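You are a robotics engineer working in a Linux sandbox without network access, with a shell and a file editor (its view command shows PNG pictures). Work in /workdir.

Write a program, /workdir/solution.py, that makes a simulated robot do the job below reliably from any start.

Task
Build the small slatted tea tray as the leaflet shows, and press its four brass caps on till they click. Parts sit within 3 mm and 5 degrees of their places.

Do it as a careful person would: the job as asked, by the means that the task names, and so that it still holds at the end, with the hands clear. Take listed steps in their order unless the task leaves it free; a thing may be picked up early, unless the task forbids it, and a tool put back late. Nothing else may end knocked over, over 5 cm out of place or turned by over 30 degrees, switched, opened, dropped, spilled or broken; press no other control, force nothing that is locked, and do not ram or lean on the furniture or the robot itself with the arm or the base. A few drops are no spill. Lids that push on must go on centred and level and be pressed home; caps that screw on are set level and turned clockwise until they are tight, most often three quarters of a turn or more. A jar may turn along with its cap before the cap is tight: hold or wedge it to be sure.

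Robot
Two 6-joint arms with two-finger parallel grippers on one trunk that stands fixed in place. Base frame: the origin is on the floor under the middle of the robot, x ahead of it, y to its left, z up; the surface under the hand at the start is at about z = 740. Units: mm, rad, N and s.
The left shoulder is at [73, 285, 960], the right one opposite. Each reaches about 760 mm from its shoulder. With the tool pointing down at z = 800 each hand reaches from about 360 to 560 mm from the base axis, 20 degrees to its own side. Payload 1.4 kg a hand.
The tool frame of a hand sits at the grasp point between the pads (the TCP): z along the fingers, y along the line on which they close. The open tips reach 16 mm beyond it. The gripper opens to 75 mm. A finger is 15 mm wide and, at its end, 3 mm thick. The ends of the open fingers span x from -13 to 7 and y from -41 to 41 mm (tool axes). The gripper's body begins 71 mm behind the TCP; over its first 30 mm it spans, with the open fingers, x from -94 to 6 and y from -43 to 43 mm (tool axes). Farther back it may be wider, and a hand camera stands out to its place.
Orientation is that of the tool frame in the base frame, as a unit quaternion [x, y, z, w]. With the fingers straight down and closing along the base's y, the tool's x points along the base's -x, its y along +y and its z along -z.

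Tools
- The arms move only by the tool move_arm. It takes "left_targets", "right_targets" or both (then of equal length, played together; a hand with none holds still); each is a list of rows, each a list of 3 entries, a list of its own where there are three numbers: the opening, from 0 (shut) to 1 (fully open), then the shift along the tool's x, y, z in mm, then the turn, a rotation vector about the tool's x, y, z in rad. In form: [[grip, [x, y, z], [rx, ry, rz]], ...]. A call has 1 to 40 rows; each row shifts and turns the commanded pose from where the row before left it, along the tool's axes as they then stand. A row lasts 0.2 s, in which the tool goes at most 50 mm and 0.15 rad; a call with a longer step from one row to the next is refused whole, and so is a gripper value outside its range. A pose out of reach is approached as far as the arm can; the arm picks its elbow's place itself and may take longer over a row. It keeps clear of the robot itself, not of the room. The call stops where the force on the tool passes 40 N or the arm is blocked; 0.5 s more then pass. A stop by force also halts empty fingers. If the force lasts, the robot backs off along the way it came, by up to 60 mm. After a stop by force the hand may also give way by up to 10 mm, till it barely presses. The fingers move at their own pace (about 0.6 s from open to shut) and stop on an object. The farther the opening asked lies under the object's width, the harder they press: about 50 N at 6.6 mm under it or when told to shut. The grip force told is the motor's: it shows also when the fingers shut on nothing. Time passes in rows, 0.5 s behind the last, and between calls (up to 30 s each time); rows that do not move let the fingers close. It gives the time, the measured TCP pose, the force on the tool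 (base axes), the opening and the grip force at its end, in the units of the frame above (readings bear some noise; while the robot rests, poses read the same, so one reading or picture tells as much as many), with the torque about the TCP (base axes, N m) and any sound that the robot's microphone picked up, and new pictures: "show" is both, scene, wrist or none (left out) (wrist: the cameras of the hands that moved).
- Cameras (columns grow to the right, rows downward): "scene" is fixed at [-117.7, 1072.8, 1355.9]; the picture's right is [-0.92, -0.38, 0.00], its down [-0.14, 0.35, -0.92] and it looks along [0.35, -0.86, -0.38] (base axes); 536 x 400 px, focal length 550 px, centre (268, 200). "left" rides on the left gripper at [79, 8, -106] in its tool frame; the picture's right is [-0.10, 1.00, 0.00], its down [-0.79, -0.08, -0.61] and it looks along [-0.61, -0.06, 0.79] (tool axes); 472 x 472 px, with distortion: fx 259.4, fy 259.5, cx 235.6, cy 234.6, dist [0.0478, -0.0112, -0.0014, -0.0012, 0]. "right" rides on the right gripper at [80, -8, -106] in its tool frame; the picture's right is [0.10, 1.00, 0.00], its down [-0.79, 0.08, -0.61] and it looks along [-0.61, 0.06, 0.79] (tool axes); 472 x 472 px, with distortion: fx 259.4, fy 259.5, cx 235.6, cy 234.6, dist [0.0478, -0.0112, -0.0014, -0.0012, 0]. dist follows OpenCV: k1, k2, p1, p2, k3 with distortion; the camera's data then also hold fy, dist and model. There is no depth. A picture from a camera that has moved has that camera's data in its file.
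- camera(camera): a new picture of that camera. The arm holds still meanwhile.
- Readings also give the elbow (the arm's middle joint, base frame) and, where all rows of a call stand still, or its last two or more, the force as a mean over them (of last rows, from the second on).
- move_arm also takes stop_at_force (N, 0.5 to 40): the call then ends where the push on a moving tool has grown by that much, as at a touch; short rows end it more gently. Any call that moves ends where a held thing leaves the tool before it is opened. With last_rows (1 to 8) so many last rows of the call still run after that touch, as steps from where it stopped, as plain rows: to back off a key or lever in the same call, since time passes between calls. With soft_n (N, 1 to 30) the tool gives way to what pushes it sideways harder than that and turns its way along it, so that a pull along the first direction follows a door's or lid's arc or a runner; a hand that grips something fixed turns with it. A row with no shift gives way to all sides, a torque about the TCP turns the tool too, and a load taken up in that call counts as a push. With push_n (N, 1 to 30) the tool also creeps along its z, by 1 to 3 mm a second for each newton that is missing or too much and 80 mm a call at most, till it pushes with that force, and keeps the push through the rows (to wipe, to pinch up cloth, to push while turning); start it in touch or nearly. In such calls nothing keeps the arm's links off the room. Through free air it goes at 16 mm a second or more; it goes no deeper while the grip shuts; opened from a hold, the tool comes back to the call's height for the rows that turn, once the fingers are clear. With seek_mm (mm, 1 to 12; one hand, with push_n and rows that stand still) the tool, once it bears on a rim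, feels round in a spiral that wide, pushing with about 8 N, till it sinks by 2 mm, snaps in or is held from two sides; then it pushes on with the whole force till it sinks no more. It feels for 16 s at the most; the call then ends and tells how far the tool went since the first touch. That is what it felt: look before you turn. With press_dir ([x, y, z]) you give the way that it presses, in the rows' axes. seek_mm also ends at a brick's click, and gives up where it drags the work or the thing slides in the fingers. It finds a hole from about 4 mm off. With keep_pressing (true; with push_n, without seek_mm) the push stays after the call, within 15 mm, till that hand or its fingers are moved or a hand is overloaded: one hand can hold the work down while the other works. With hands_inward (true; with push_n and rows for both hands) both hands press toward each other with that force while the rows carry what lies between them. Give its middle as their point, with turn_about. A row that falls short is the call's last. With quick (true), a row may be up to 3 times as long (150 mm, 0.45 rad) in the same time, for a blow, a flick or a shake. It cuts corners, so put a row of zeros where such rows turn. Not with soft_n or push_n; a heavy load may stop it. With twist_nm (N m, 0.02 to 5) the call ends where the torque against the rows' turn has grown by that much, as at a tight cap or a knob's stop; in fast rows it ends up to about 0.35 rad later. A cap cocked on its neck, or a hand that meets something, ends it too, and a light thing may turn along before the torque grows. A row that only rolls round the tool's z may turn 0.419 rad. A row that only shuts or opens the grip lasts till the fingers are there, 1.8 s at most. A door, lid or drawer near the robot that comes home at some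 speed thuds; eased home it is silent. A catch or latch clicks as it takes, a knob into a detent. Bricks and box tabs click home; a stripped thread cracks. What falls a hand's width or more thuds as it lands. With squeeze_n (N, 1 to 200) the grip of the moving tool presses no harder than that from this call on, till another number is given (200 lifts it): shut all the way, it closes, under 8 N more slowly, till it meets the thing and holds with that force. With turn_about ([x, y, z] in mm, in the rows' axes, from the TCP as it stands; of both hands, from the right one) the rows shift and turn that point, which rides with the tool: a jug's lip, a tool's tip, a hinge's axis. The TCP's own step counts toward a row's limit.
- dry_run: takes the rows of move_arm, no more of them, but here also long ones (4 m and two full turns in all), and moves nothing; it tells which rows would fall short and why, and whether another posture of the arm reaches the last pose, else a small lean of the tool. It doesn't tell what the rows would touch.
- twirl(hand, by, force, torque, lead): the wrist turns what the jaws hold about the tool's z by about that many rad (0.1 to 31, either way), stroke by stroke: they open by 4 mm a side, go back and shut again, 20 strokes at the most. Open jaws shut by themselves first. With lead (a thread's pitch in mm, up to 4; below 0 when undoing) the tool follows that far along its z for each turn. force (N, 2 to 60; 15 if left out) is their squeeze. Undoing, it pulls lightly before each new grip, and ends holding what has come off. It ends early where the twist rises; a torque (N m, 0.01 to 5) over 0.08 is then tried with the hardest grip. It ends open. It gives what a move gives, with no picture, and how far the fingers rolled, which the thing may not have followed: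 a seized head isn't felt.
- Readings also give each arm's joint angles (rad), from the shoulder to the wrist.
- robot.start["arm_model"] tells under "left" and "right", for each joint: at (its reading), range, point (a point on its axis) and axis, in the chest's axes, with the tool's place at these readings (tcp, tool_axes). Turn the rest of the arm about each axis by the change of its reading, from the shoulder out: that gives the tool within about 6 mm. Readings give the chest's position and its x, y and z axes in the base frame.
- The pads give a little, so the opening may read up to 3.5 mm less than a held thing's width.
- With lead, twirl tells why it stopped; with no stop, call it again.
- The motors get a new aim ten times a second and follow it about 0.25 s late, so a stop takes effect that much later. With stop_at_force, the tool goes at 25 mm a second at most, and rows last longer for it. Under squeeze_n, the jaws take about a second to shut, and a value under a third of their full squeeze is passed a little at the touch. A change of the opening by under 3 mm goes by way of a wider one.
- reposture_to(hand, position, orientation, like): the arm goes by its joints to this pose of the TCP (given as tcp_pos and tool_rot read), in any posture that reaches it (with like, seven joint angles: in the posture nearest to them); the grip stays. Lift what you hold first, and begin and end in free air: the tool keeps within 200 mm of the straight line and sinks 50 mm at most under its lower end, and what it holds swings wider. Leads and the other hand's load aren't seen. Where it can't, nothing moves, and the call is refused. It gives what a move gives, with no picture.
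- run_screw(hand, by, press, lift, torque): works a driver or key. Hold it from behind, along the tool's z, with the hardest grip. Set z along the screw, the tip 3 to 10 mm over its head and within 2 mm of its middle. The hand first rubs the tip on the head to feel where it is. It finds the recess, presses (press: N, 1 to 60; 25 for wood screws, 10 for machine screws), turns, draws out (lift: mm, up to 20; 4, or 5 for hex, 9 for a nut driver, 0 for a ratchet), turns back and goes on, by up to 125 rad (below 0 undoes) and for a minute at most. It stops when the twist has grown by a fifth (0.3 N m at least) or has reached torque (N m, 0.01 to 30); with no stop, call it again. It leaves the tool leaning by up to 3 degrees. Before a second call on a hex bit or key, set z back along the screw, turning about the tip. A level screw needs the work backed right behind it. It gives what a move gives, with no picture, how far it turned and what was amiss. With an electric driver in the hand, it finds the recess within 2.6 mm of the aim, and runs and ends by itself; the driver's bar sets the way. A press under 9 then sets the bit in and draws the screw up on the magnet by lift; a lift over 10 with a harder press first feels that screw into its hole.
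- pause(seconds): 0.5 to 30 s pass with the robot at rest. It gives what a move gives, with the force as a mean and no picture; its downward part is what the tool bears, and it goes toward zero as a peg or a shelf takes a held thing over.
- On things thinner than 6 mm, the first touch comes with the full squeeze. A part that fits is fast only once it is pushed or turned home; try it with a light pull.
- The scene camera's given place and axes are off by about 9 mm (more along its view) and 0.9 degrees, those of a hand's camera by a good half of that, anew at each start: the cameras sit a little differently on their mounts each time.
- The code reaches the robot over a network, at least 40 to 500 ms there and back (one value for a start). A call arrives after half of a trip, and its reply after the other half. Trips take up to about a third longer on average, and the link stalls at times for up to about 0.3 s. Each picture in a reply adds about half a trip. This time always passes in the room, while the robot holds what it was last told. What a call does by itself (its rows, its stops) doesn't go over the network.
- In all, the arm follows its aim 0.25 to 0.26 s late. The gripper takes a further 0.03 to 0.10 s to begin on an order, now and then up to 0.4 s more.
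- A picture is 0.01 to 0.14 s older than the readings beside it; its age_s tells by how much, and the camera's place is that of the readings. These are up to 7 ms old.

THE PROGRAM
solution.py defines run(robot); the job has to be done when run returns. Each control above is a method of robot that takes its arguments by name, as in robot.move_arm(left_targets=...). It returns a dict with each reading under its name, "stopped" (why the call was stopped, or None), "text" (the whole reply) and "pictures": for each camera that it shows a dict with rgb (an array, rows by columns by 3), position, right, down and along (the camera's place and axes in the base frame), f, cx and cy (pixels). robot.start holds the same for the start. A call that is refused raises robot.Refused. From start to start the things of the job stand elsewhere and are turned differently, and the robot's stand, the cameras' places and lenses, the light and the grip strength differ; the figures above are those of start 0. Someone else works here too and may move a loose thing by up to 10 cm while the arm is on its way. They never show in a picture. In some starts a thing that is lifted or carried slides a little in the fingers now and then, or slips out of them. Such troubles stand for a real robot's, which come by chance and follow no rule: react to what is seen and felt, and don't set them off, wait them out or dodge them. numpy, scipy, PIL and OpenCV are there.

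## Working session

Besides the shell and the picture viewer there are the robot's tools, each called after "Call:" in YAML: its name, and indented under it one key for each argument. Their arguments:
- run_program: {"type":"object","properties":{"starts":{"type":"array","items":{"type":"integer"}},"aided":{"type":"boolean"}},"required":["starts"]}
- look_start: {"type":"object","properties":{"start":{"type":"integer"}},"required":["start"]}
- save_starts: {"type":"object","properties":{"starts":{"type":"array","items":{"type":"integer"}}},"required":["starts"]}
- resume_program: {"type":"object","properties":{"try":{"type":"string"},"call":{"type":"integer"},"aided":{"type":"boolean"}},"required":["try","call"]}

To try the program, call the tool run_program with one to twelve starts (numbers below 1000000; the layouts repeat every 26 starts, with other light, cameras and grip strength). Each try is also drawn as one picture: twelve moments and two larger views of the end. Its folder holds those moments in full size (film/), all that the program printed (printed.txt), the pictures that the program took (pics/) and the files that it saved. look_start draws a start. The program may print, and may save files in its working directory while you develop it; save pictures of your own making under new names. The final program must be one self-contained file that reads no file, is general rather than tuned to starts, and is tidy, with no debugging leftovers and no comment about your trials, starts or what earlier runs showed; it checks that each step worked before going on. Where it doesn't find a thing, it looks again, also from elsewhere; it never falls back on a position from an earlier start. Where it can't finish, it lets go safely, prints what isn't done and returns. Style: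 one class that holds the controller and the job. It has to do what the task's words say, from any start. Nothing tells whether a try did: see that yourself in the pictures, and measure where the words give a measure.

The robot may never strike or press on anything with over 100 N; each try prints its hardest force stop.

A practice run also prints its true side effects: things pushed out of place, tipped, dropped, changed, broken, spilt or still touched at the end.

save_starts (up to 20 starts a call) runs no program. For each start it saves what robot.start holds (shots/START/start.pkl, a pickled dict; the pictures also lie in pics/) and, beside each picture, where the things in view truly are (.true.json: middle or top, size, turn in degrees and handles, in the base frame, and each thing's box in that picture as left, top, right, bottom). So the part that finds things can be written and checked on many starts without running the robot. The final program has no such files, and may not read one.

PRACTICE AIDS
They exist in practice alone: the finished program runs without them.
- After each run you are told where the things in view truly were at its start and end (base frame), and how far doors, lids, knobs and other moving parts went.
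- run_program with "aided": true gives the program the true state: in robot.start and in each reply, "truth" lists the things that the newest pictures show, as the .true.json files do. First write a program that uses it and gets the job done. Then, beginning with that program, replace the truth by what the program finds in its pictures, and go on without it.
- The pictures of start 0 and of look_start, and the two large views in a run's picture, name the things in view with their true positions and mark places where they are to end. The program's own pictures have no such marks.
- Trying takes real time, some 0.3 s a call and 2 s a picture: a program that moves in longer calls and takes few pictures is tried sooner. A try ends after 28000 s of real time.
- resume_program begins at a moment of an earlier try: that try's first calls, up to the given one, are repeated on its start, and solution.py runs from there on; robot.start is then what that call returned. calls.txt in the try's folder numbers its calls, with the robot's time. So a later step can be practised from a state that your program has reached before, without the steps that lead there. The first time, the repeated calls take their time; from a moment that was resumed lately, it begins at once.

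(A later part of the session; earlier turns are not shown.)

```bash
cd /workdir; cat > plotlay.py <<'E'
import json,pickle,cv2,numpy as np
tiles=[]
for i in range(26):
    th={}
    for c in ['scene','left','right']:
        for t in json.load(open(f'shots/{i}/pics/000_{c}.true.json'))['things']:
            th[(t['name'],tuple(t['centre']))]=t
    s=pickle.load(open(f'shots/{i}/start.pkl','rb'))
    im=np.full((300,400,3),255,np.uint8)
    def P(x,y): return (int(200-y*0.3),int(290-x*0.3))
    for (n,c),t in th.items():
        a=np.radians(t['yaw']);R=np.array([[np.cos(a),-np.sin(a)],[np.sin(a),np.cos(a)]])
        pts=[P(*(np.array(c[:2])+R@np.array([sx*t['size'][0]/2,sy*t['size'][1]/2]))) for sx,sy in[(1,1),(1,-1),(-1,-1),(-1,1)]]
        col={'brass cap':(0,160,200),'end rail':(0,0,120),'notched bearer':(0,160,0),'tray slat':(0,100,255),'small drip pan':(0,0,0),'tea tray frame':(255,0,0)}.get(n,(150,150,150))
        cv2.polylines(im,[np.array(pts)],True,col,1,cv2.LINE_AA)
        if t['tilt']: cv2.putText(im,str(t['tilt']),P(*c[:2]),0,0.4,(255,0,255),1)
    for y in(300,-300):
        cv2.circle(im,P(60,y),3,(0,0,0),-1); cv2.circle(im,P(60,y),int(500*.3),(200,200,200),1); cv2.circle(im,P(60,y),int(600*.3),(200,200,200),1)
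    cv2.putText(im,str(i),(5,20),0,0.7,(0,0,0),2)
    tiles.append(im)
    f=[t for t in th.values() if t['name']=='tea tray frame'][0]
    print(i,len(th),f['centre'],f['yaw'],s['left_tcp_pos'],s['right_tcp_pos'],s['pictures']['scene']['position'],s['pictures']['scene']['f'],s['pictures']['left']['f'],s['pictures']['left']['dist'],s['chest position'],sorted(set(n for n,c in th)-{'brass cap','end rail','notched bearer','tray slat','small drip pan','tea tray frame'}))
while len(tiles)%5: tiles.append(np.full((300,400,3),255,np.uint8))
cv2.imwrite('v/a.png',np.vstack([np.hstack(tiles[r*5:r*5+5]) for r in range(len(tiles)//5)]))
E
python3 plotlay.py
```

```text
0 16 [441.0, -103.0, 773.0] -84.0 [274.1, -13.2, 973.6] [280.5, -277.5, 970.9] [-117.7 1072.8 1355.9] 549.5 259.4 [ 0.0478 -0.0112 -0.0014 -0.0012  0.    ] [0.0, 0.0, 959.9] []
1 16 [581.0, 5.0, 773.0] -104.0 [312.9, 118.5, 972.5] [300.6, -142.3, 972.1] [  92.3  804.9 1096.8] 477.8 259.4 [ 0.0478 -0.0112 -0.0014 -0.0012  0.    ] [-0.1, -0.1, 959.8] []
2 16 [455.0, 8.0, 773.0] -82.0 [256.9, 90.1, 1012.6] [301.2, -145.0, 972.5] [  37.8   86.5 1813.4] 549.5 259.4 [ 0.0478 -0.0112 -0.0014 -0.0012  0.    ] [-0.2, 0.1, 960.0] []
3 16 [492.0, -131.0, 773.0] -94.0 [275.7, 1.1, 973.4] [246.8, -307.2, 991.0] [ 120.2 -786.3 1541.9] 475.7 259.4 [ 0.0478 -0.0112 -0.0014 -0.0012  0.    ] [0.1, -0.1, 960.0] []
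4 16 [557.0, -50.0, 773.0] -14.0 [265.4, 455.4, 971.9] [314.8, -108.8, 973.3] [ 145.5   42.5 1905.4] 495.8 259.4 [ 0.0478 -0.0112 -0.0014 -0.0012  0.    ] [0.0, 0.0, 960.0] []
5 16 [392.0, 1.0, 773.0] 176.0 [320.8, 102.9, 973.5] [271.6, -194.5, 1025.8] [  54.4  850.1 1146.8] 549.5 259.4 [ 0.0478 -0.0112 -0.0014 -0.0012  0.    ] [0.0, -0.0, 959.9] ['slat board']
6 16 [406.0, -33.0, 773.0] 24.0 [262.6, 72.2, 994.1] [326.7, -221.7, 972.8] [  -3.9  -54.3 2244.3] 549.5 259.4 [ 0.0478 -0.0112 -0.0014 -0.0012  0.    ] [0.2, -0.1, 959.9] ['pan board']
7 16 [425.0, 9.0, 773.0] -94.0 [321.3, 89.6, 972.9] [346.5, -195.9, 971.9] [ -45.6  858.9 1127. ] 512.1 259.4 [ 0.0478 -0.0112 -0.0014 -0.0012  0.    ] [0.1, -0.0, 960.0] []
8 16 [401.0, 5.0, 773.0] 125.0 [318.3, 101.2, 973.8] [327.6, -225.4, 1009.4] [ 232.7  146.2 1841.6] 482.8 259.4 [ 0.0478 -0.0112 -0.0014 -0.0012  0.    ] [-0.1, -0.1, 960.1] []
9 16 [439.0, -36.0, 773.0] 81.0 [283.9, 428.6, 971.6] [298.9, -146.4, 1021.6] [ -26.9 -113.6 2147.1] 549.5 259.4 [ 0.0478 -0.0112 -0.0014 -0.0012  0.    ] [0.2, 0.1, 959.9] []
10 16 [439.0, -38.0, 773.0] -97.0 [267.6, 63.6, 972.0] [291.6, -162.9, 1005.6] [  72.8  878.5 1156.2] 486.2 259.4 [ 0.0478 -0.0112 -0.0014 -0.0012  0.    ] [-0.2, 0.0, 959.9] []
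11 16 [496.0, -135.0, 773.0] -91.0 [276.9, 10.1, 974.3] [273.9, -280.3, 971.0] [ -54.7 -730.7 1506.4] 464.9 259.4 [ 0.0478 -0.0112 -0.0014 -0.0012  0.    ] [-0.1, -0.0, 960.1] []
12 16 [371.0, -82.0, 773.0] 160.0 [274.0, 15.6, 973.2] [319.1, -233.1, 1009.7] [ -32.8  557.4 1984.2] 549.5 259.4 [ 0.0478 -0.0112 -0.0014 -0.0012  0.    ] [-0.0, -0.1, 960.1] []
13 16 [436.0, 48.0, 773.0] 4.0 [308.8, 124.2, 973.5] [261.9, -85.1, 992.6] [ 208.   927.3 1241.3] 520.5 259.4 [ 0.0478 -0.0112 -0.0014 -0.0012  0.    ] [0.1, 0.1, 960.1] []
14 16 [563.0, 35.0, 773.0] 8.0 [261.1, 467.0, 1001.4] [297.7, -156.0, 972.5] [ 121.5  111.  1818.2] 453.3 259.4 [ 0.0478 -0.0112 -0.0014 -0.0012  0.    ] [0.1, -0.0, 959.9] []
15 16 [586.0, -85.0, 773.0] -95.0 [281.9, 436.5, 970.2] [335.2, -207.0, 971.5] [ -34.6  745.2 1161.5] 549.5 259.4 [ 0.0478 -0.0112 -0.0014 -0.0012  0.    ] [0.1, 0.0, 960.1] []
16 16 [561.0, 12.0, 773.0] 169.0 [260.2, 466.3, 971.3] [315.1, -106.6, 973.6] [ 176.9 -251.  1873.5] 492.7 259.4 [ 0.0478 -0.0112 -0.0014 -0.0012  0.    ] [0.1, 0.2, 960.0] []
17 16 [597.0, 15.0, 773.0] -91.0 [269.2, 455.9, 969.3] [298.6, -154.7, 1005.7] [ 302.3  -34.4 1866.9] 417.5 259.4 [ 0.0478 -0.0112 -0.0014 -0.0012  0.    ] [-0.2, -0.0, 959.9] []
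18 16 [547.0, -38.0, 773.0] 90.0 [282.3, 434.1, 971.0] [298.9, -148.6, 973.0] [ 237.9 -207.3 1870.9] 494.5 259.4 [ 0.0478 -0.0112 -0.0014 -0.0012  0.    ] [0.1, -0.1, 960.1] []
19 16 [467.0, -10.0, 773.0] -92.0 [293.9, 158.8, 1014.1] [321.2, -89.1, 972.3] [-411.1  883.9 1600.8] 549.5 259.4 [ 0.0478 -0.0112 -0.0014 -0.0012  0.    ] [0.1, 0.1, 959.9] []
20 16 [508.0, 49.0, 773.0] -104.0 [256.1, 473.2, 993.5] [254.1, -98.5, 1014.7] [-384.9 1102.6 2071.4] 549.5 259.4 [ 0.0478 -0.0112 -0.0014 -0.0012  0.    ] [-0.2, -0.0, 960.0] []
21 16 [452.0, -84.0, 773.0] 173.0 [273.6, 26.6, 973.8] [297.6, -259.0, 1001.7] [ 195.  -347.5 1882.6] 439.0 259.4 [ 0.0478 -0.0112 -0.0014 -0.0012  0.    ] [-0.0, 0.2, 960.1] []
22 16 [490.0, 5.0, 773.0] -90.0 [309.0, 133.6, 971.4] [295.2, -161.2, 1030.1] [ 209.  -188.1 1838.7] 545.2 259.4 [ 0.0478 -0.0112 -0.0014 -0.0012  0.    ] [-0.0, 0.1, 959.9] []
23 16 [533.0, -29.0, 773.0] -92.0 [281.3, 437.5, 970.8] [311.5, -137.3, 975.9] [ 175.6 -101.3 1817.4] 476.6 259.4 [ 0.0478 -0.0112 -0.0014 -0.0012  0.    ] [-0.1, -0.0, 959.9] []
24 16 [498.0, -39.0, 773.0] -86.0 [313.6, 96.6, 974.9] [348.9, -190.1, 971.8] [ 194.   288.1 1783.3] 424.0 259.4 [ 0.0478 -0.0112 -0.0014 -0.0012  0.    ] [-0.0, -0.0, 960.1] []
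25 16 [424.0, -149.0, 773.0] -91.0 [268.0, -46.3, 974.5] [301.2, -350.7, 1030.9] [ 141.3  325.6 1726. ] 376.0 259.4 [ 0.0478 -0.0112 -0.0014 -0.0012  0.    ] [-0.1, 0.1, 960.0] []
```

View /workdir/v/a.png

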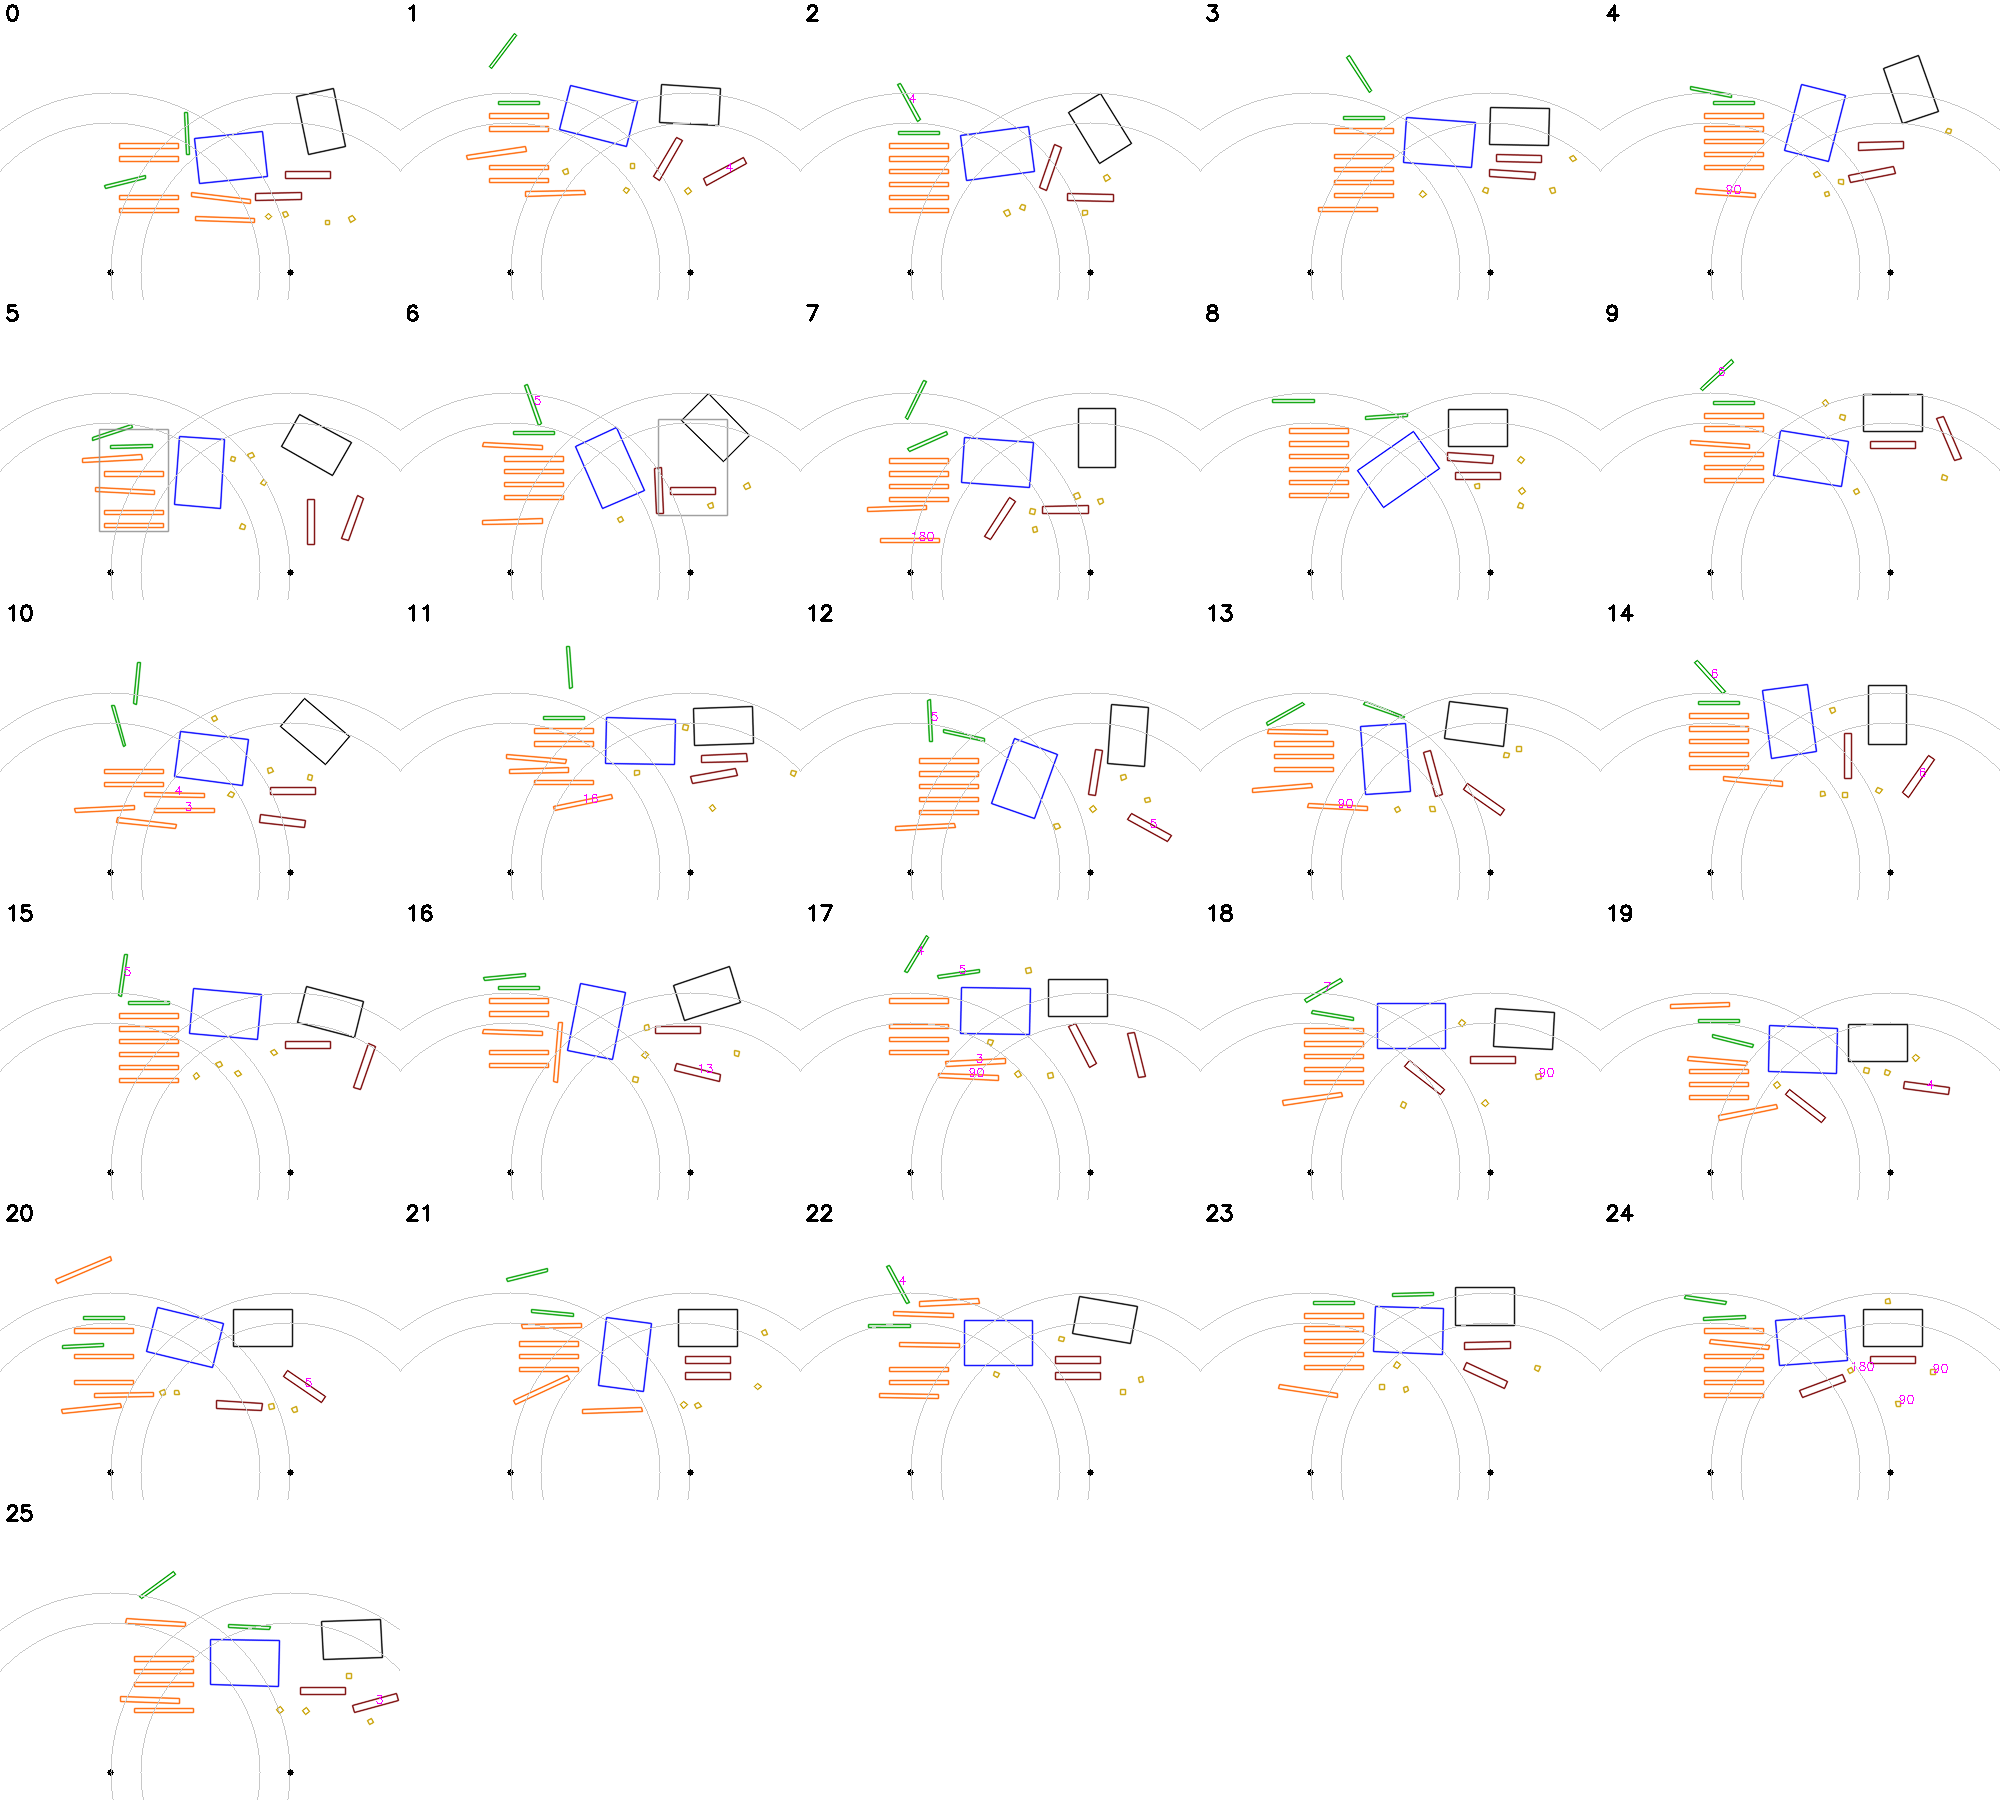

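```bash
cd /workdir; cat > solution.py <<'E'
import numpy as np, pickle, time, os
from scipy.spatial.transform import Rotation as Rot

def run(robot):
    print(os.getcwd(), os.cpu_count(), [m for m in dir(robot) if not m.startswith('_')])
    log=[]
    st=robot.start
    print([k for k in st])
    cmd={h:(np.array(st[h+'_tcp_pos']),Rot.from_quat(st[h+'_tool_rot'])) for h in('left','right')}
    def pose(yaw,tilt=0):
        return Rot.from_euler('z',yaw,degrees=True)*Rot.from_euler('y',-tilt,degrees=True)*Rot.from_quat([0,1,0,0])
    def go(h,p,R,grip=1,show=None,step=30):
        p0,R0=cmd[h]; p=np.array(p,float)
        rv=(R0.inv()*R).as_rotvec()
        n=int(max(1,np.ceil(np.linalg.norm(p-p0)/step),np.ceil(np.linalg.norm(rv)/0.12)))
        rows=[];Rc=R0
        for i in range(n):
            rows.append([grip,list(Rc.inv().apply((p-p0)/n)),list(rv/n)])
            Rc=Rc*Rot.from_rotvec(rv/n)
        t=time.time()
        kw={h+'_targets':rows}
        if show: kw['show']=show
        r=robot.move_arm(**kw)
        cmd[h]=(p,R)
        e=np.array(r[h+'_tcp_pos'])-p; er=(Rot.from_quat(r[h+'_tool_rot'])*R.inv()).as_rotvec(degrees=True)
        print(h,p,'err',e.round(1),er.round(2),r['stopped'],r[h+'_contact_force'],r['time_s'],'real',round(time.time()-t,2),n)
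        log.append(r)
        return r
    r=go('left',[300,250,1000],pose(0),show='wrist')
    print(r['text'])
    # leaflet
    go('right',[450,-150,960],pose(0,30),show='wrist')
    go('right',[520,-150,900],pose(0,60),show='wrist')
    go('right',[540,-130,940],pose(10,75),show='wrist')
    go('right',[560,-150,980],pose(10,80),show='wrist')
    go('right',[560,-60,980],pose(20,80),show='wrist')
    go('right',[540,-200,980],pose(5,80),show='wrist')
    go('right',[450,-150,960],pose(0,30))
    # frame
    go('right',[440,-105,900],pose(0,0),show='wrist')
    go('right',[440,-105,860],pose(0,0),show='wrist')
    go('right',[480,-105,860],pose(0,0),show='wrist')
    go('right',[480,-105,860],pose(0,0),grip=0,show='wrist')
    go('right',[440,-105,860],pose(0,0),grip=0,show='wrist')
    go('right',[440,-40,840],pose(0,0),grip=0,show='wrist')
    go('right',[440,-170,840],pose(0,0),grip=0,show='wrist')
    go('right',[440,-105,860],pose(90,0),grip=1,show='wrist')
    go('right',[440,-40,840],pose(90,0),grip=1,show='wrist')
    go('right',[440,-170,840],pose(90,0),grip=1,show='wrist')
    go('right',[540,-400,850],pose(0,10),grip=1,show='wrist')
    go('right',[350,-330,800],pose(0,0),grip=1,show='wrist')
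    go('right',[245,-228,790],pose(0,0),grip=1,show='wrist')
    go('right',[300,-330,950],pose(0,0),grip=1)
    go('left',[360,249,810],pose(15,0),grip=1,show='wrist')
    go('left',[400,249,810],pose(15,20),grip=1,show='both')
    pickle.dump(log,open('log.pkl','wb'))
E
```

```text
(no output)
```

Call:
run_program:
  starts: [0]
  aided: true

```text
start 0: the program ran to its end; ended at 41 s after 24 calls; force stops 0; side effects: none; picture: runs/005_start0/film.png
truly, at the start (base frame, mm): tea tray frame middle [441.0, -103.0, 773.0], turned -84.0 degrees; small drip pan middle [562.0, -403.0, 759.0], turned 12.0 degrees; tray slat middle [265.0, 170.0, 755.0], turned -90.0 degrees; tray slat middle [308.0, 170.0, 755.0], turned -90.0 degrees; tray slat middle [307.0, -70.0, 747.0], turned 83.0 degrees; tray slat middle [234.0, -84.0, 747.0], turned 88.0 degrees; tray slat middle [437.0, 170.0, 755.0], turned -90.0 degrees; tray slat middle [480.0, 170.0, 755.0], turned -90.0 degrees; notched bearer middle [521.0, 43.0, 749.0], turned -177.0 degrees; end rail middle [383.0, -360.0, 754.0], turned -90.0 degrees; notched bearer middle [360.0, 249.0, 757.0], turned 105.0 degrees; end rail middle [312.0, -261.0, 754.0], turned -89.0 degrees; brass cap middle [237.0, -506.0, 747.0], turned 118.0 degrees; brass cap middle [245.0, -228.0, 747.0], turned 47.0 degrees; brass cap middle [252.0, -285.0, 755.0], turned -160.0 degrees; brass cap middle [225.0, -425.0, 747.0], turned -180.0 degrees
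truly, at the end (base frame, mm): tea tray frame middle [441.0, -103.0, 773.0], turned -84.0 degrees; small drip pan middle [562.0, -403.0, 759.0], turned 12.0 degrees; tray slat middle [265.0, 170.0, 755.0], turned -90.0 degrees; tray slat middle [308.0, 170.0, 755.0], turned -90.0 degrees; tray slat middle [307.0, -70.0, 747.0], turned 83.0 degrees; tray slat middle [234.0, -84.0, 747.0], turned 88.0 degrees; tray slat middle [437.0, 170.0, 755.0], turned -90.0 degrees; tray slat middle [480.0, 170.0, 755.0], turned -90.0 degrees; notched bearer middle [521.0, 43.0, 749.0], turned -177.0 degrees; end rail middle [383.0, -360.0, 754.0], turned -90.0 degrees; notched bearer middle [360.0, 249.0, 757.0], turned 105.0 degrees; end rail middle [312.0, -261.0, 754.0], turned -89.0 degrees; brass cap middle [237.0, -506.0, 747.0], turned 118.0 degrees; brass cap middle [245.0, -228.0, 747.0], turned 47.0 degrees; brass cap middle [252.0, -285.0, 755.0], turned -160.0 degrees; brass cap middle [225.0, -425.0, 747.0], turned -180.0 degrees
ion: [0.0, 0.0, 959.9]
chest axes: [[1.0, 0.0, 0.0], [0.0, 1.0, 0.0], [0.0, 0.0, 1.0]]
right [ 450. -150.  960.] err [-5.4 -1.1 -0.5] [0.1  0.82 0.5 ] None [-3.9, -1.8, -0.3] 4.6 real 1.32 8
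right [ 520. -150.  900.] err [2.5 2.  4.8] [ 0.87 -0.26  0.1 ] None [-1.8, -0.9, 2.9] 6.2 real 1.19 5
right [ 540. -130.  940.] err [-0.3  0.6 -2.2] [ 0.02  0.41 -0.27] None [2.2, 1.8, 0.1] 7.4 real 1.32 3
right [ 560. -150.  980.] err [ -1.3  -1.9 -15.9] [-0.52  1.68 -0.28] None [-0.1, 0.7, -2.4] 8.5 real 0.85 2
right [560. -60. 980.] err [-2.1 -3.   2.1] [ 0.46 -0.45 -0.74] None [-3.6, -2.5, 1.2] 9.7 real 0.87 3
right [ 540. -200.  980.] err [ 1.5  0.1 -7.8] [-0.53  1.03  0.58] None [3.7, 1.3, -0.9] 11.3 real 1.05 5
right [ 450. -150.  960.] err [ 0.4 -2.6  1.2] [-0.61 -0.85  0.07] None [-5.0, -3.2, -2.5] 13.5 real 0.92 8
right [ 440. -105.  900.] err [ 1.1 -3.2  5. ] [-0.23 -1.26  0.46] None [-8.4, -4.1, -1.7] 15.1 real 1.18 5
right [ 440. -105.  860.] err [ 2.9 -2.3  8.4] [-0.23 -1.26  0.34] None [2.1, 1.1, 1.1] 16.1 real 0.89 2
right [ 480. -105.  860.] err [0.7 0.3 4.4] [-0.23 -1.26  0.  ] None [-9.3, -3.8, -1.4] 17.2 real 0.94 2
right [ 480. -105.  860.] err [0.6 0.  5.9] [-0.34 -0.92 -0.11] None [-6.0, -2.6, -1.1] 18.4 real 1.05 1
right [ 440. -105.  860.] err [ 1.1 -2.1 -3.6] [-1.03  0.57  0.34] None [7.0, 4.0, 0.2] 19.4 real 0.98 2
right [440. -40. 840.] err [ 2.4 -3.2  3.6] [-0.11 -0.92  0.34] None [-9.1, -5.3, -1.4] 20.6 real 1.16 3
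right [ 440. -170.  840.] err [-5.9 -0.2 -7. ] [-1.15  1.03 -0.34] None [4.1, 2.5, 0.1] 22.3 real 1.33 5
right [ 440. -105.  860.] err [-0.4 -1.4 -7.2] [-0.65  0.49 -0.65] None [6.9, 4.5, 0.1] 25.7 real 2.34 14
right [440. -40. 840.] err [ 0.9 -0.1  4.4] [ 0.41 -0.57  0.  ] None [-7.9, -6.5, -1.1] 26.9 real 1.36 3
right [ 440. -170.  840.] err [-0.3 -1.4 -4.7] [-0.81  0.97 -0.32] None [5.9, 2.7, -1.3] 28.5 real 1.24 5
right [ 540. -400.  850.] err [1.8 0.9 6.3] [-0.61 -0.91  0.41] None [-9.2, 3.3, -1.2] 32.0 real 2.14 14
right [ 350. -330.  800.] err [-2.   1.  -3.4] [0.57 0.8  0.11] None [6.2, -0.3, -1.4] 34.0 real 1.5 7
right [ 245. -228.  790.] err [-2.  -0.5 -1.6] [0.57 1.15 0.34] None [3.5, 1.4, -1.7] 35.6 real 1.33 5
right [ 300. -330.  950.] err [-1.4  3.4  0.8] [ 0.46 -0.34 -0.11] None [-3.8, 1.2, -2.1] 37.6 real 1.12 7
left [360. 249. 810.] err [ 0.6 -0.6  1.7] [ 0.3  -0.54 -0.64] None [3.1, 0.3, 0.3] 39.6 real 1.51 7
left [400. 249. 810.] err [-2.4  0.  -4.5] [-0.33  1.03  0.02] None [5.1, 0.1, -1.1] 40.8 real 1.29 3
```

```bash
cd /workdir; ls runs/005_start0 runs/005_start0/pics | head -100; head -30 runs/005_start0/printed.txt; cat runs/005_start0/calls.txt | head -5 | cut -c1-300
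```

```text
runs/005_start0:
calls.txt
film
film.png
log.pkl
pics
printed.txt
solution.py

runs/005_start0/pics:
000_left.json
000_left.png
000_right.json
000_right.png
000_scene.json
000_scene.png
001_left.json
001_left.png
002_right.json
002_right.png
003_right.json
003_right.png
005_right.json
005_right.png
006_right.json
006_right.png
007_right.json
007_right.png
008_right.json
008_right.png
011_right.json
011_right.png
012_right.json
012_right.png
013_right.json
013_right.png
015_right.json
015_right.png
016_right.json
016_right.png
017_right.json
017_right.png
018_right.json
018_right.png
020_right.json
020_right.png
021_right.json
021_right.png
022_right.json
022_right.png
024_right.json
024_right.png
025_right.json
025_right.png
027_right.json
027_right.png
029_left.json
029_left.png
031_left.json
031_left.png
031_scene.json
031_scene.png
/workdir/runs/005_start0 2 ['Refused', 'start']
['stopped', 'text', 'time_s', 'left_tcp_pos', 'left_tool_rot', 'left_contact_force', 'left_moment', 'left_gripper_width', 'left_grip_force', 'left_joint angles', 'left_elbow', 'right_tcp_pos', 'right_tool_rot', 'right_contact_force', 'right_moment', 'right_gripper_width', 'right_grip_force', 'right_joint angles', 'right_elbow', 'chest position', 'chest axes', 'truth', 'pictures', 'arm_model']
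left [ 300.  250. 1000.] err [ 3.1 -0.3 -2.6] [0.57 0.   0.23] None [-0.2, -0.5, 1.2] 2.4 real 1.51 9
time_s: 2.4
left_tcp_pos: [303.1, 249.7, 997.4]
left_tool_rot: [-0.002, 1.0, 0.005, 0.0]
left_contact_force: [-0.2, -0.5, 1.2]
left_moment: [0.02, -0.02, 0.05]
left_gripper_width: 74.8
left_grip_force: 0.1
left_joint angles: [0.178, 0.075, 0.0, 1.677, 1.389, 1.581, 0.183]
left_elbow: [95.5, 292.1, 1221.1]
right_tcp_pos: [280.6, -277.5, 970.9]
right_tool_rot: [-0.001, 1.0, 0.006, 0.005]
right_contact_force: [0.2, -0.3, 0.4]
right_moment: [-0.02, -0.01, 0.02]
right_gripper_width: 75.1
right_grip_force: 0.0
right_joint angles: [0.079, -0.035, 0.0, 1.894, 1.271, 1.559, 0.075]
right_elbow: [71.1, -298.7, 1225.4]
left joints allow a turn about the tool's z of: [2.269, -1.92]
chest position: [0.0, 0.0, 959.9]
chest axes: [[1.0, 0.0, 0.0], [0.0, 1.0, 0.0], [0.0, 0.0, 1.0]]
right [ 450. -150.  960.] err [-5.4 -1.1 -0.5] [0.1  0.82 0.5 ] None [-3.9, -1.8, -0.3] 4.6 real 1.32 8
right [ 520. -150.  900.] err [2.5 2.  4.8] [ 0.87 -0.26  0.1 ] None [-1.8, -0.9, 2.9] 6.2 real 1.19 5
right [ 540. -130.  940.] err [-0.3  0.6 -2.2] [ 0.02  0.41 -0.27] None [2.2, 1.8, 0.1] 7.4 real 1.32 3
right [ 560. -150.  980.] err [ -1.3  -1.9 -15.9] [-0.52  1.68 -0.28] None [-0.1, 0.7, -2.4] 8.5 real 0.85 2
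right [560. -60. 980.] err [-2.1 -3.   2.1] [ 0.46 -0.45 -0.74] None [-3.6, -2.5, 1.2] 9.7 real 0.87 3
right [ 540. -200.  980.] err [ 1.5  0.1 -7.8] [-0.53  1.03  0.58] None [3.7, 1.3, -0.9] 11.3 real 1.05 5
right [ 450. -150.  960.] err [ 0.4 -2.6  1.2] [-0.61 -0.85  0.07] None [-5.0, -3.2, -2.5] 13.5 real 0.92 8
1 2.4 s move_arm
2 4.6 s move_arm
3 6.2 s move_arm
4 7.4 s move_arm
5 8.5 s move_arm
```

```bash
cd /workdir; cat > mont.py <<'E'
import sys,cv2,numpy as np
def mont(ims,cols,scale=1,out='v/a.png',labels=None):
    ims=[cv2.resize(i,None,fx=scale,fy=scale,interpolation=cv2.INTER_CUBIC if scale>1 else cv2.INTER_AREA) if scale!=1 else i.copy() for i in ims]
    H=max(i.shape[0] for i in ims);W=max(i.shape[1] for i in ims)
    ims=[cv2.copyMakeBorder(i,0,H-i.shape[0],0,W-i.shape[1],cv2.BORDER_CONSTANT) for i in ims]
    if labels:
        for i,l in zip(ims,labels): cv2.putText(i,str(l),(3,14),0,0.45,(0,0,0),3); cv2.putText(i,str(l),(3,14),0,0.45,(0,255,255),1)
    while len(ims)%cols: ims.append(np.zeros_like(ims[0]))
    cv2.imwrite(out,np.vstack([np.hstack(ims[r*cols:(r+1)*cols]) for r in range(len(ims)//cols)]))
if __name__=='__main__':
    cols=int(sys.argv[1]);sc=float(sys.argv[2])
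    mont([cv2.imread(f) for f in sys.argv[3:]],cols,sc,labels=[f.split('/')[-1][:-4] for f in sys.argv[3:]])
E
python3 - <<'E'
import cv2
from mont import mont
ims=[cv2.imread(f'runs/005_start0/pics/{n:03d}_right.png')[::-1,::-1] for n in (3,5,6,7)]
mont(ims,2,2)
E
```

```text
(no output)
```

View /workdir/v/a.png

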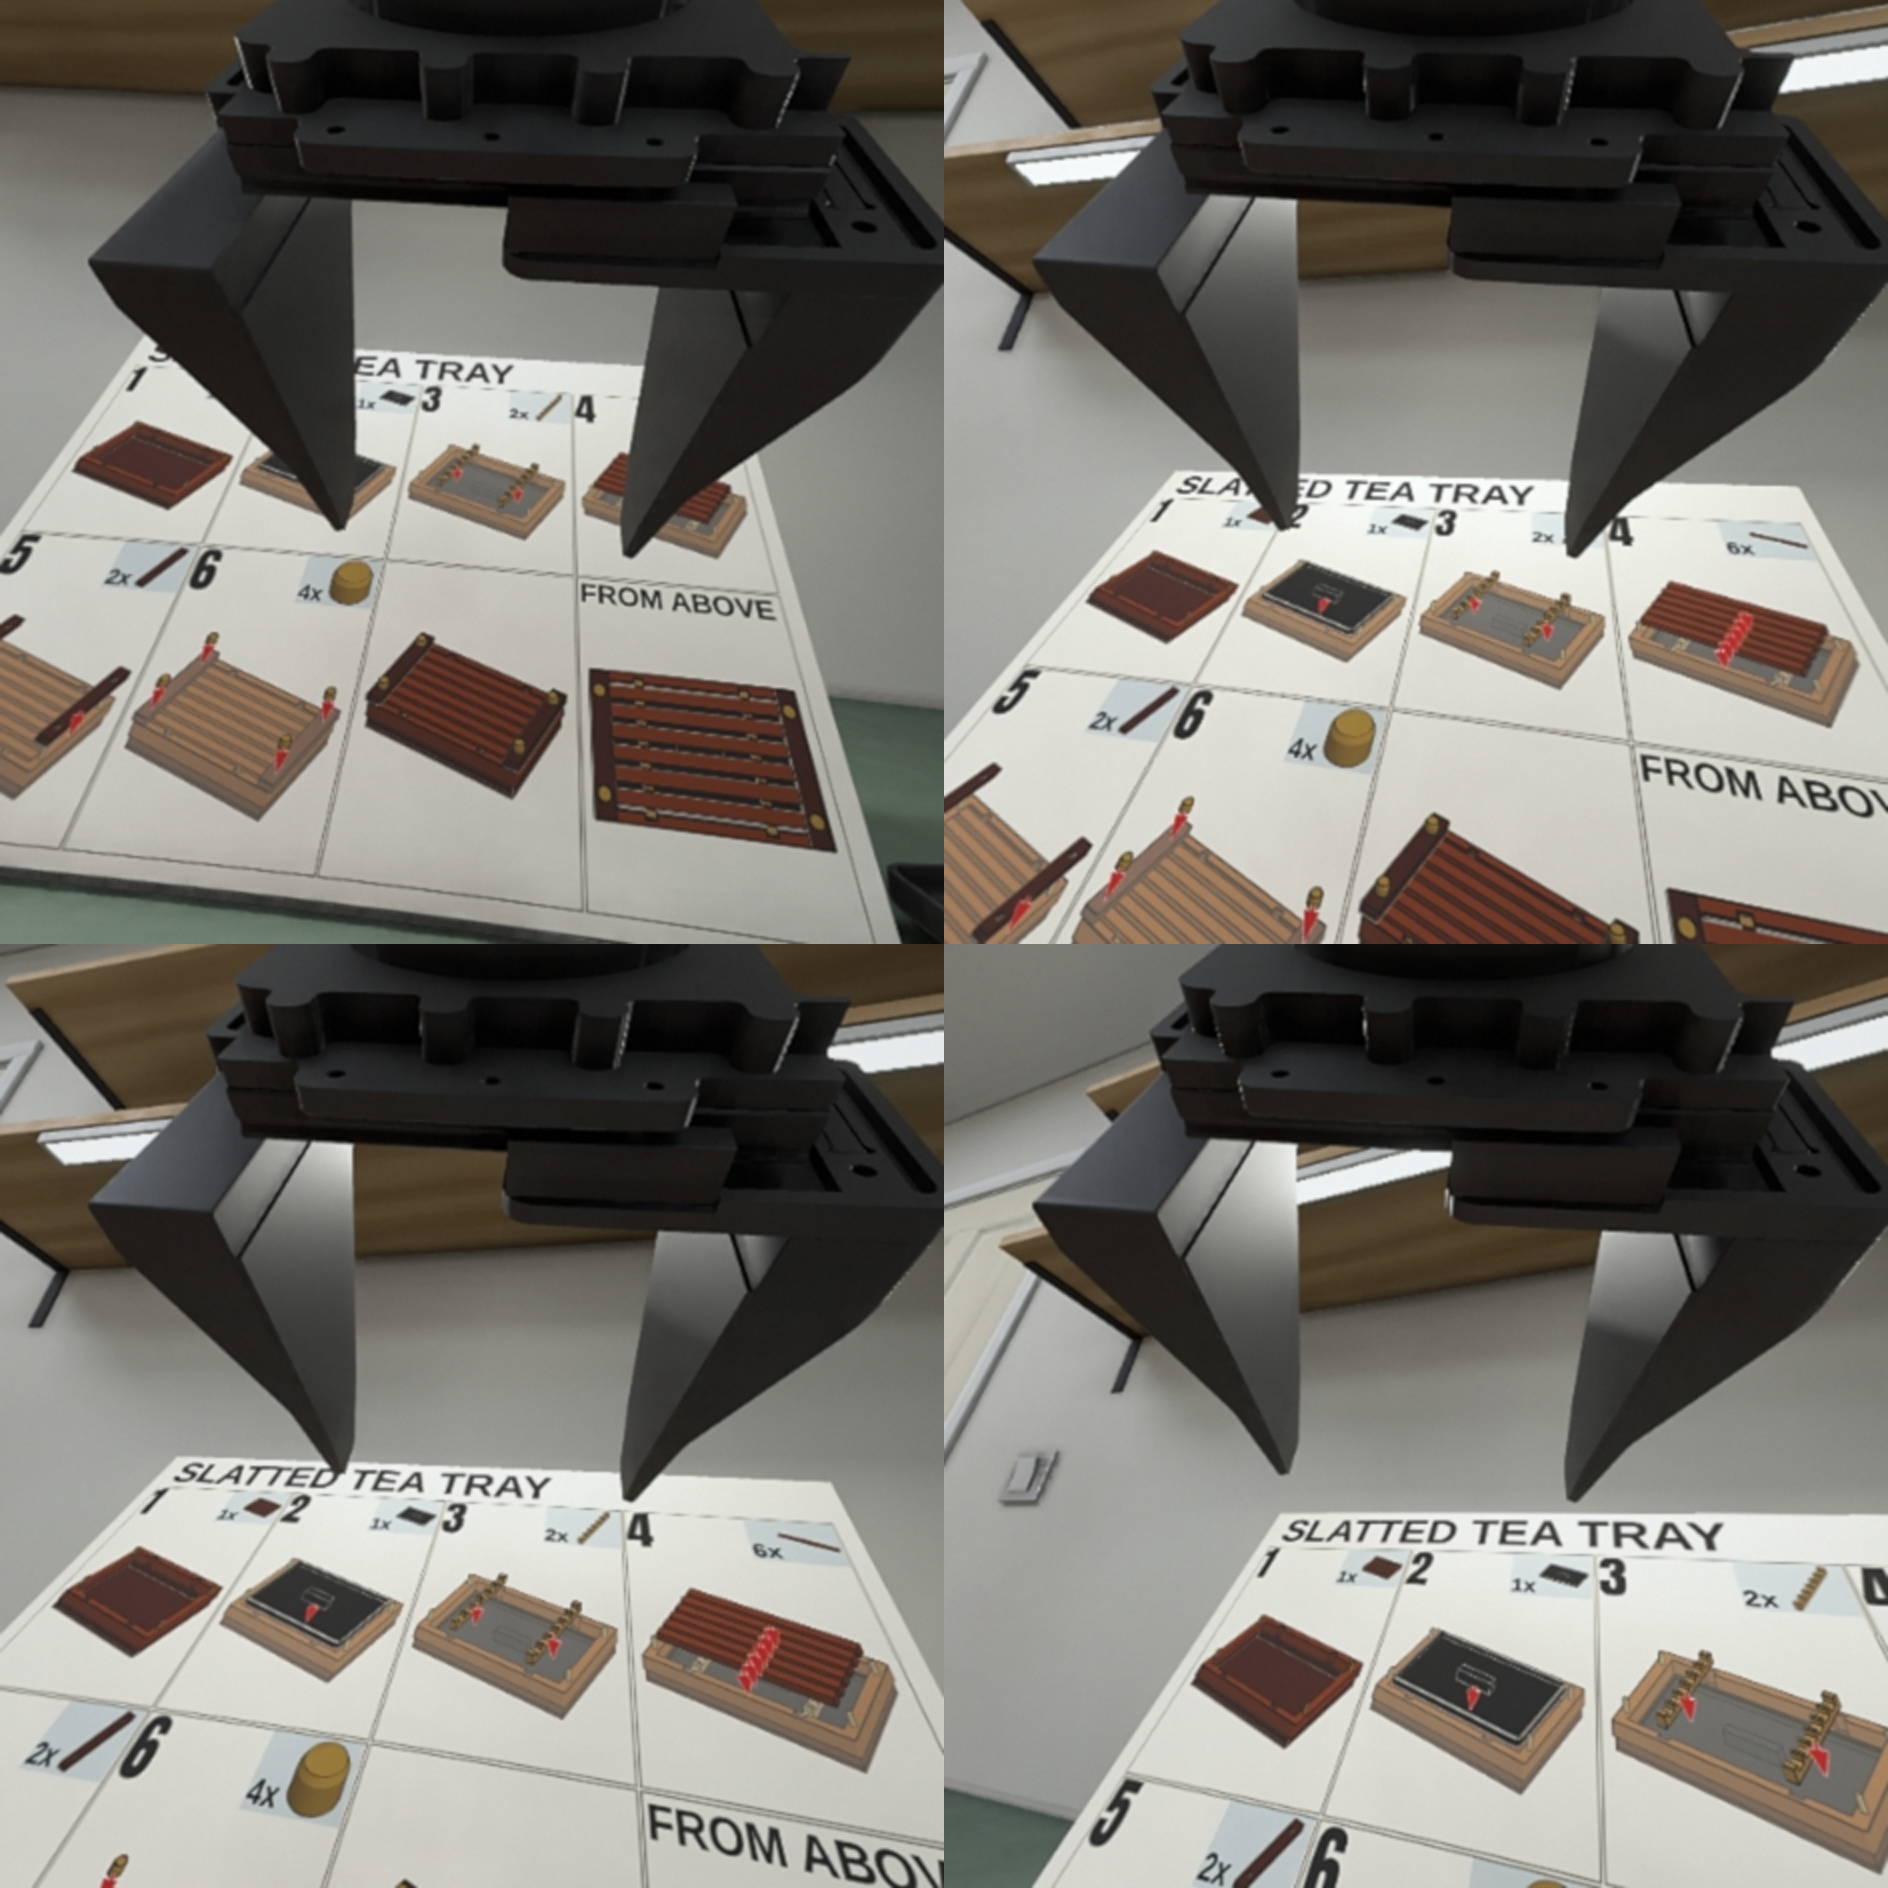

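```bash
cd /workdir; python3 - <<'E'
import cv2
from mont import mont
ims=[cv2.imread(f'runs/005_start0/pics/{n:03d}_right.png')[:340] for n in (11,12,16,17,18,21)]
mont(ims,2,2)
ims=[cv2.imread(f'runs/005_start0/pics/{n}.png')[:340] for n in ('022_right','024_right','025_right','027_right','029_left','031_left')]
mont(ims,2,2,'v/b.png')
E
```

```text
(no output)
```

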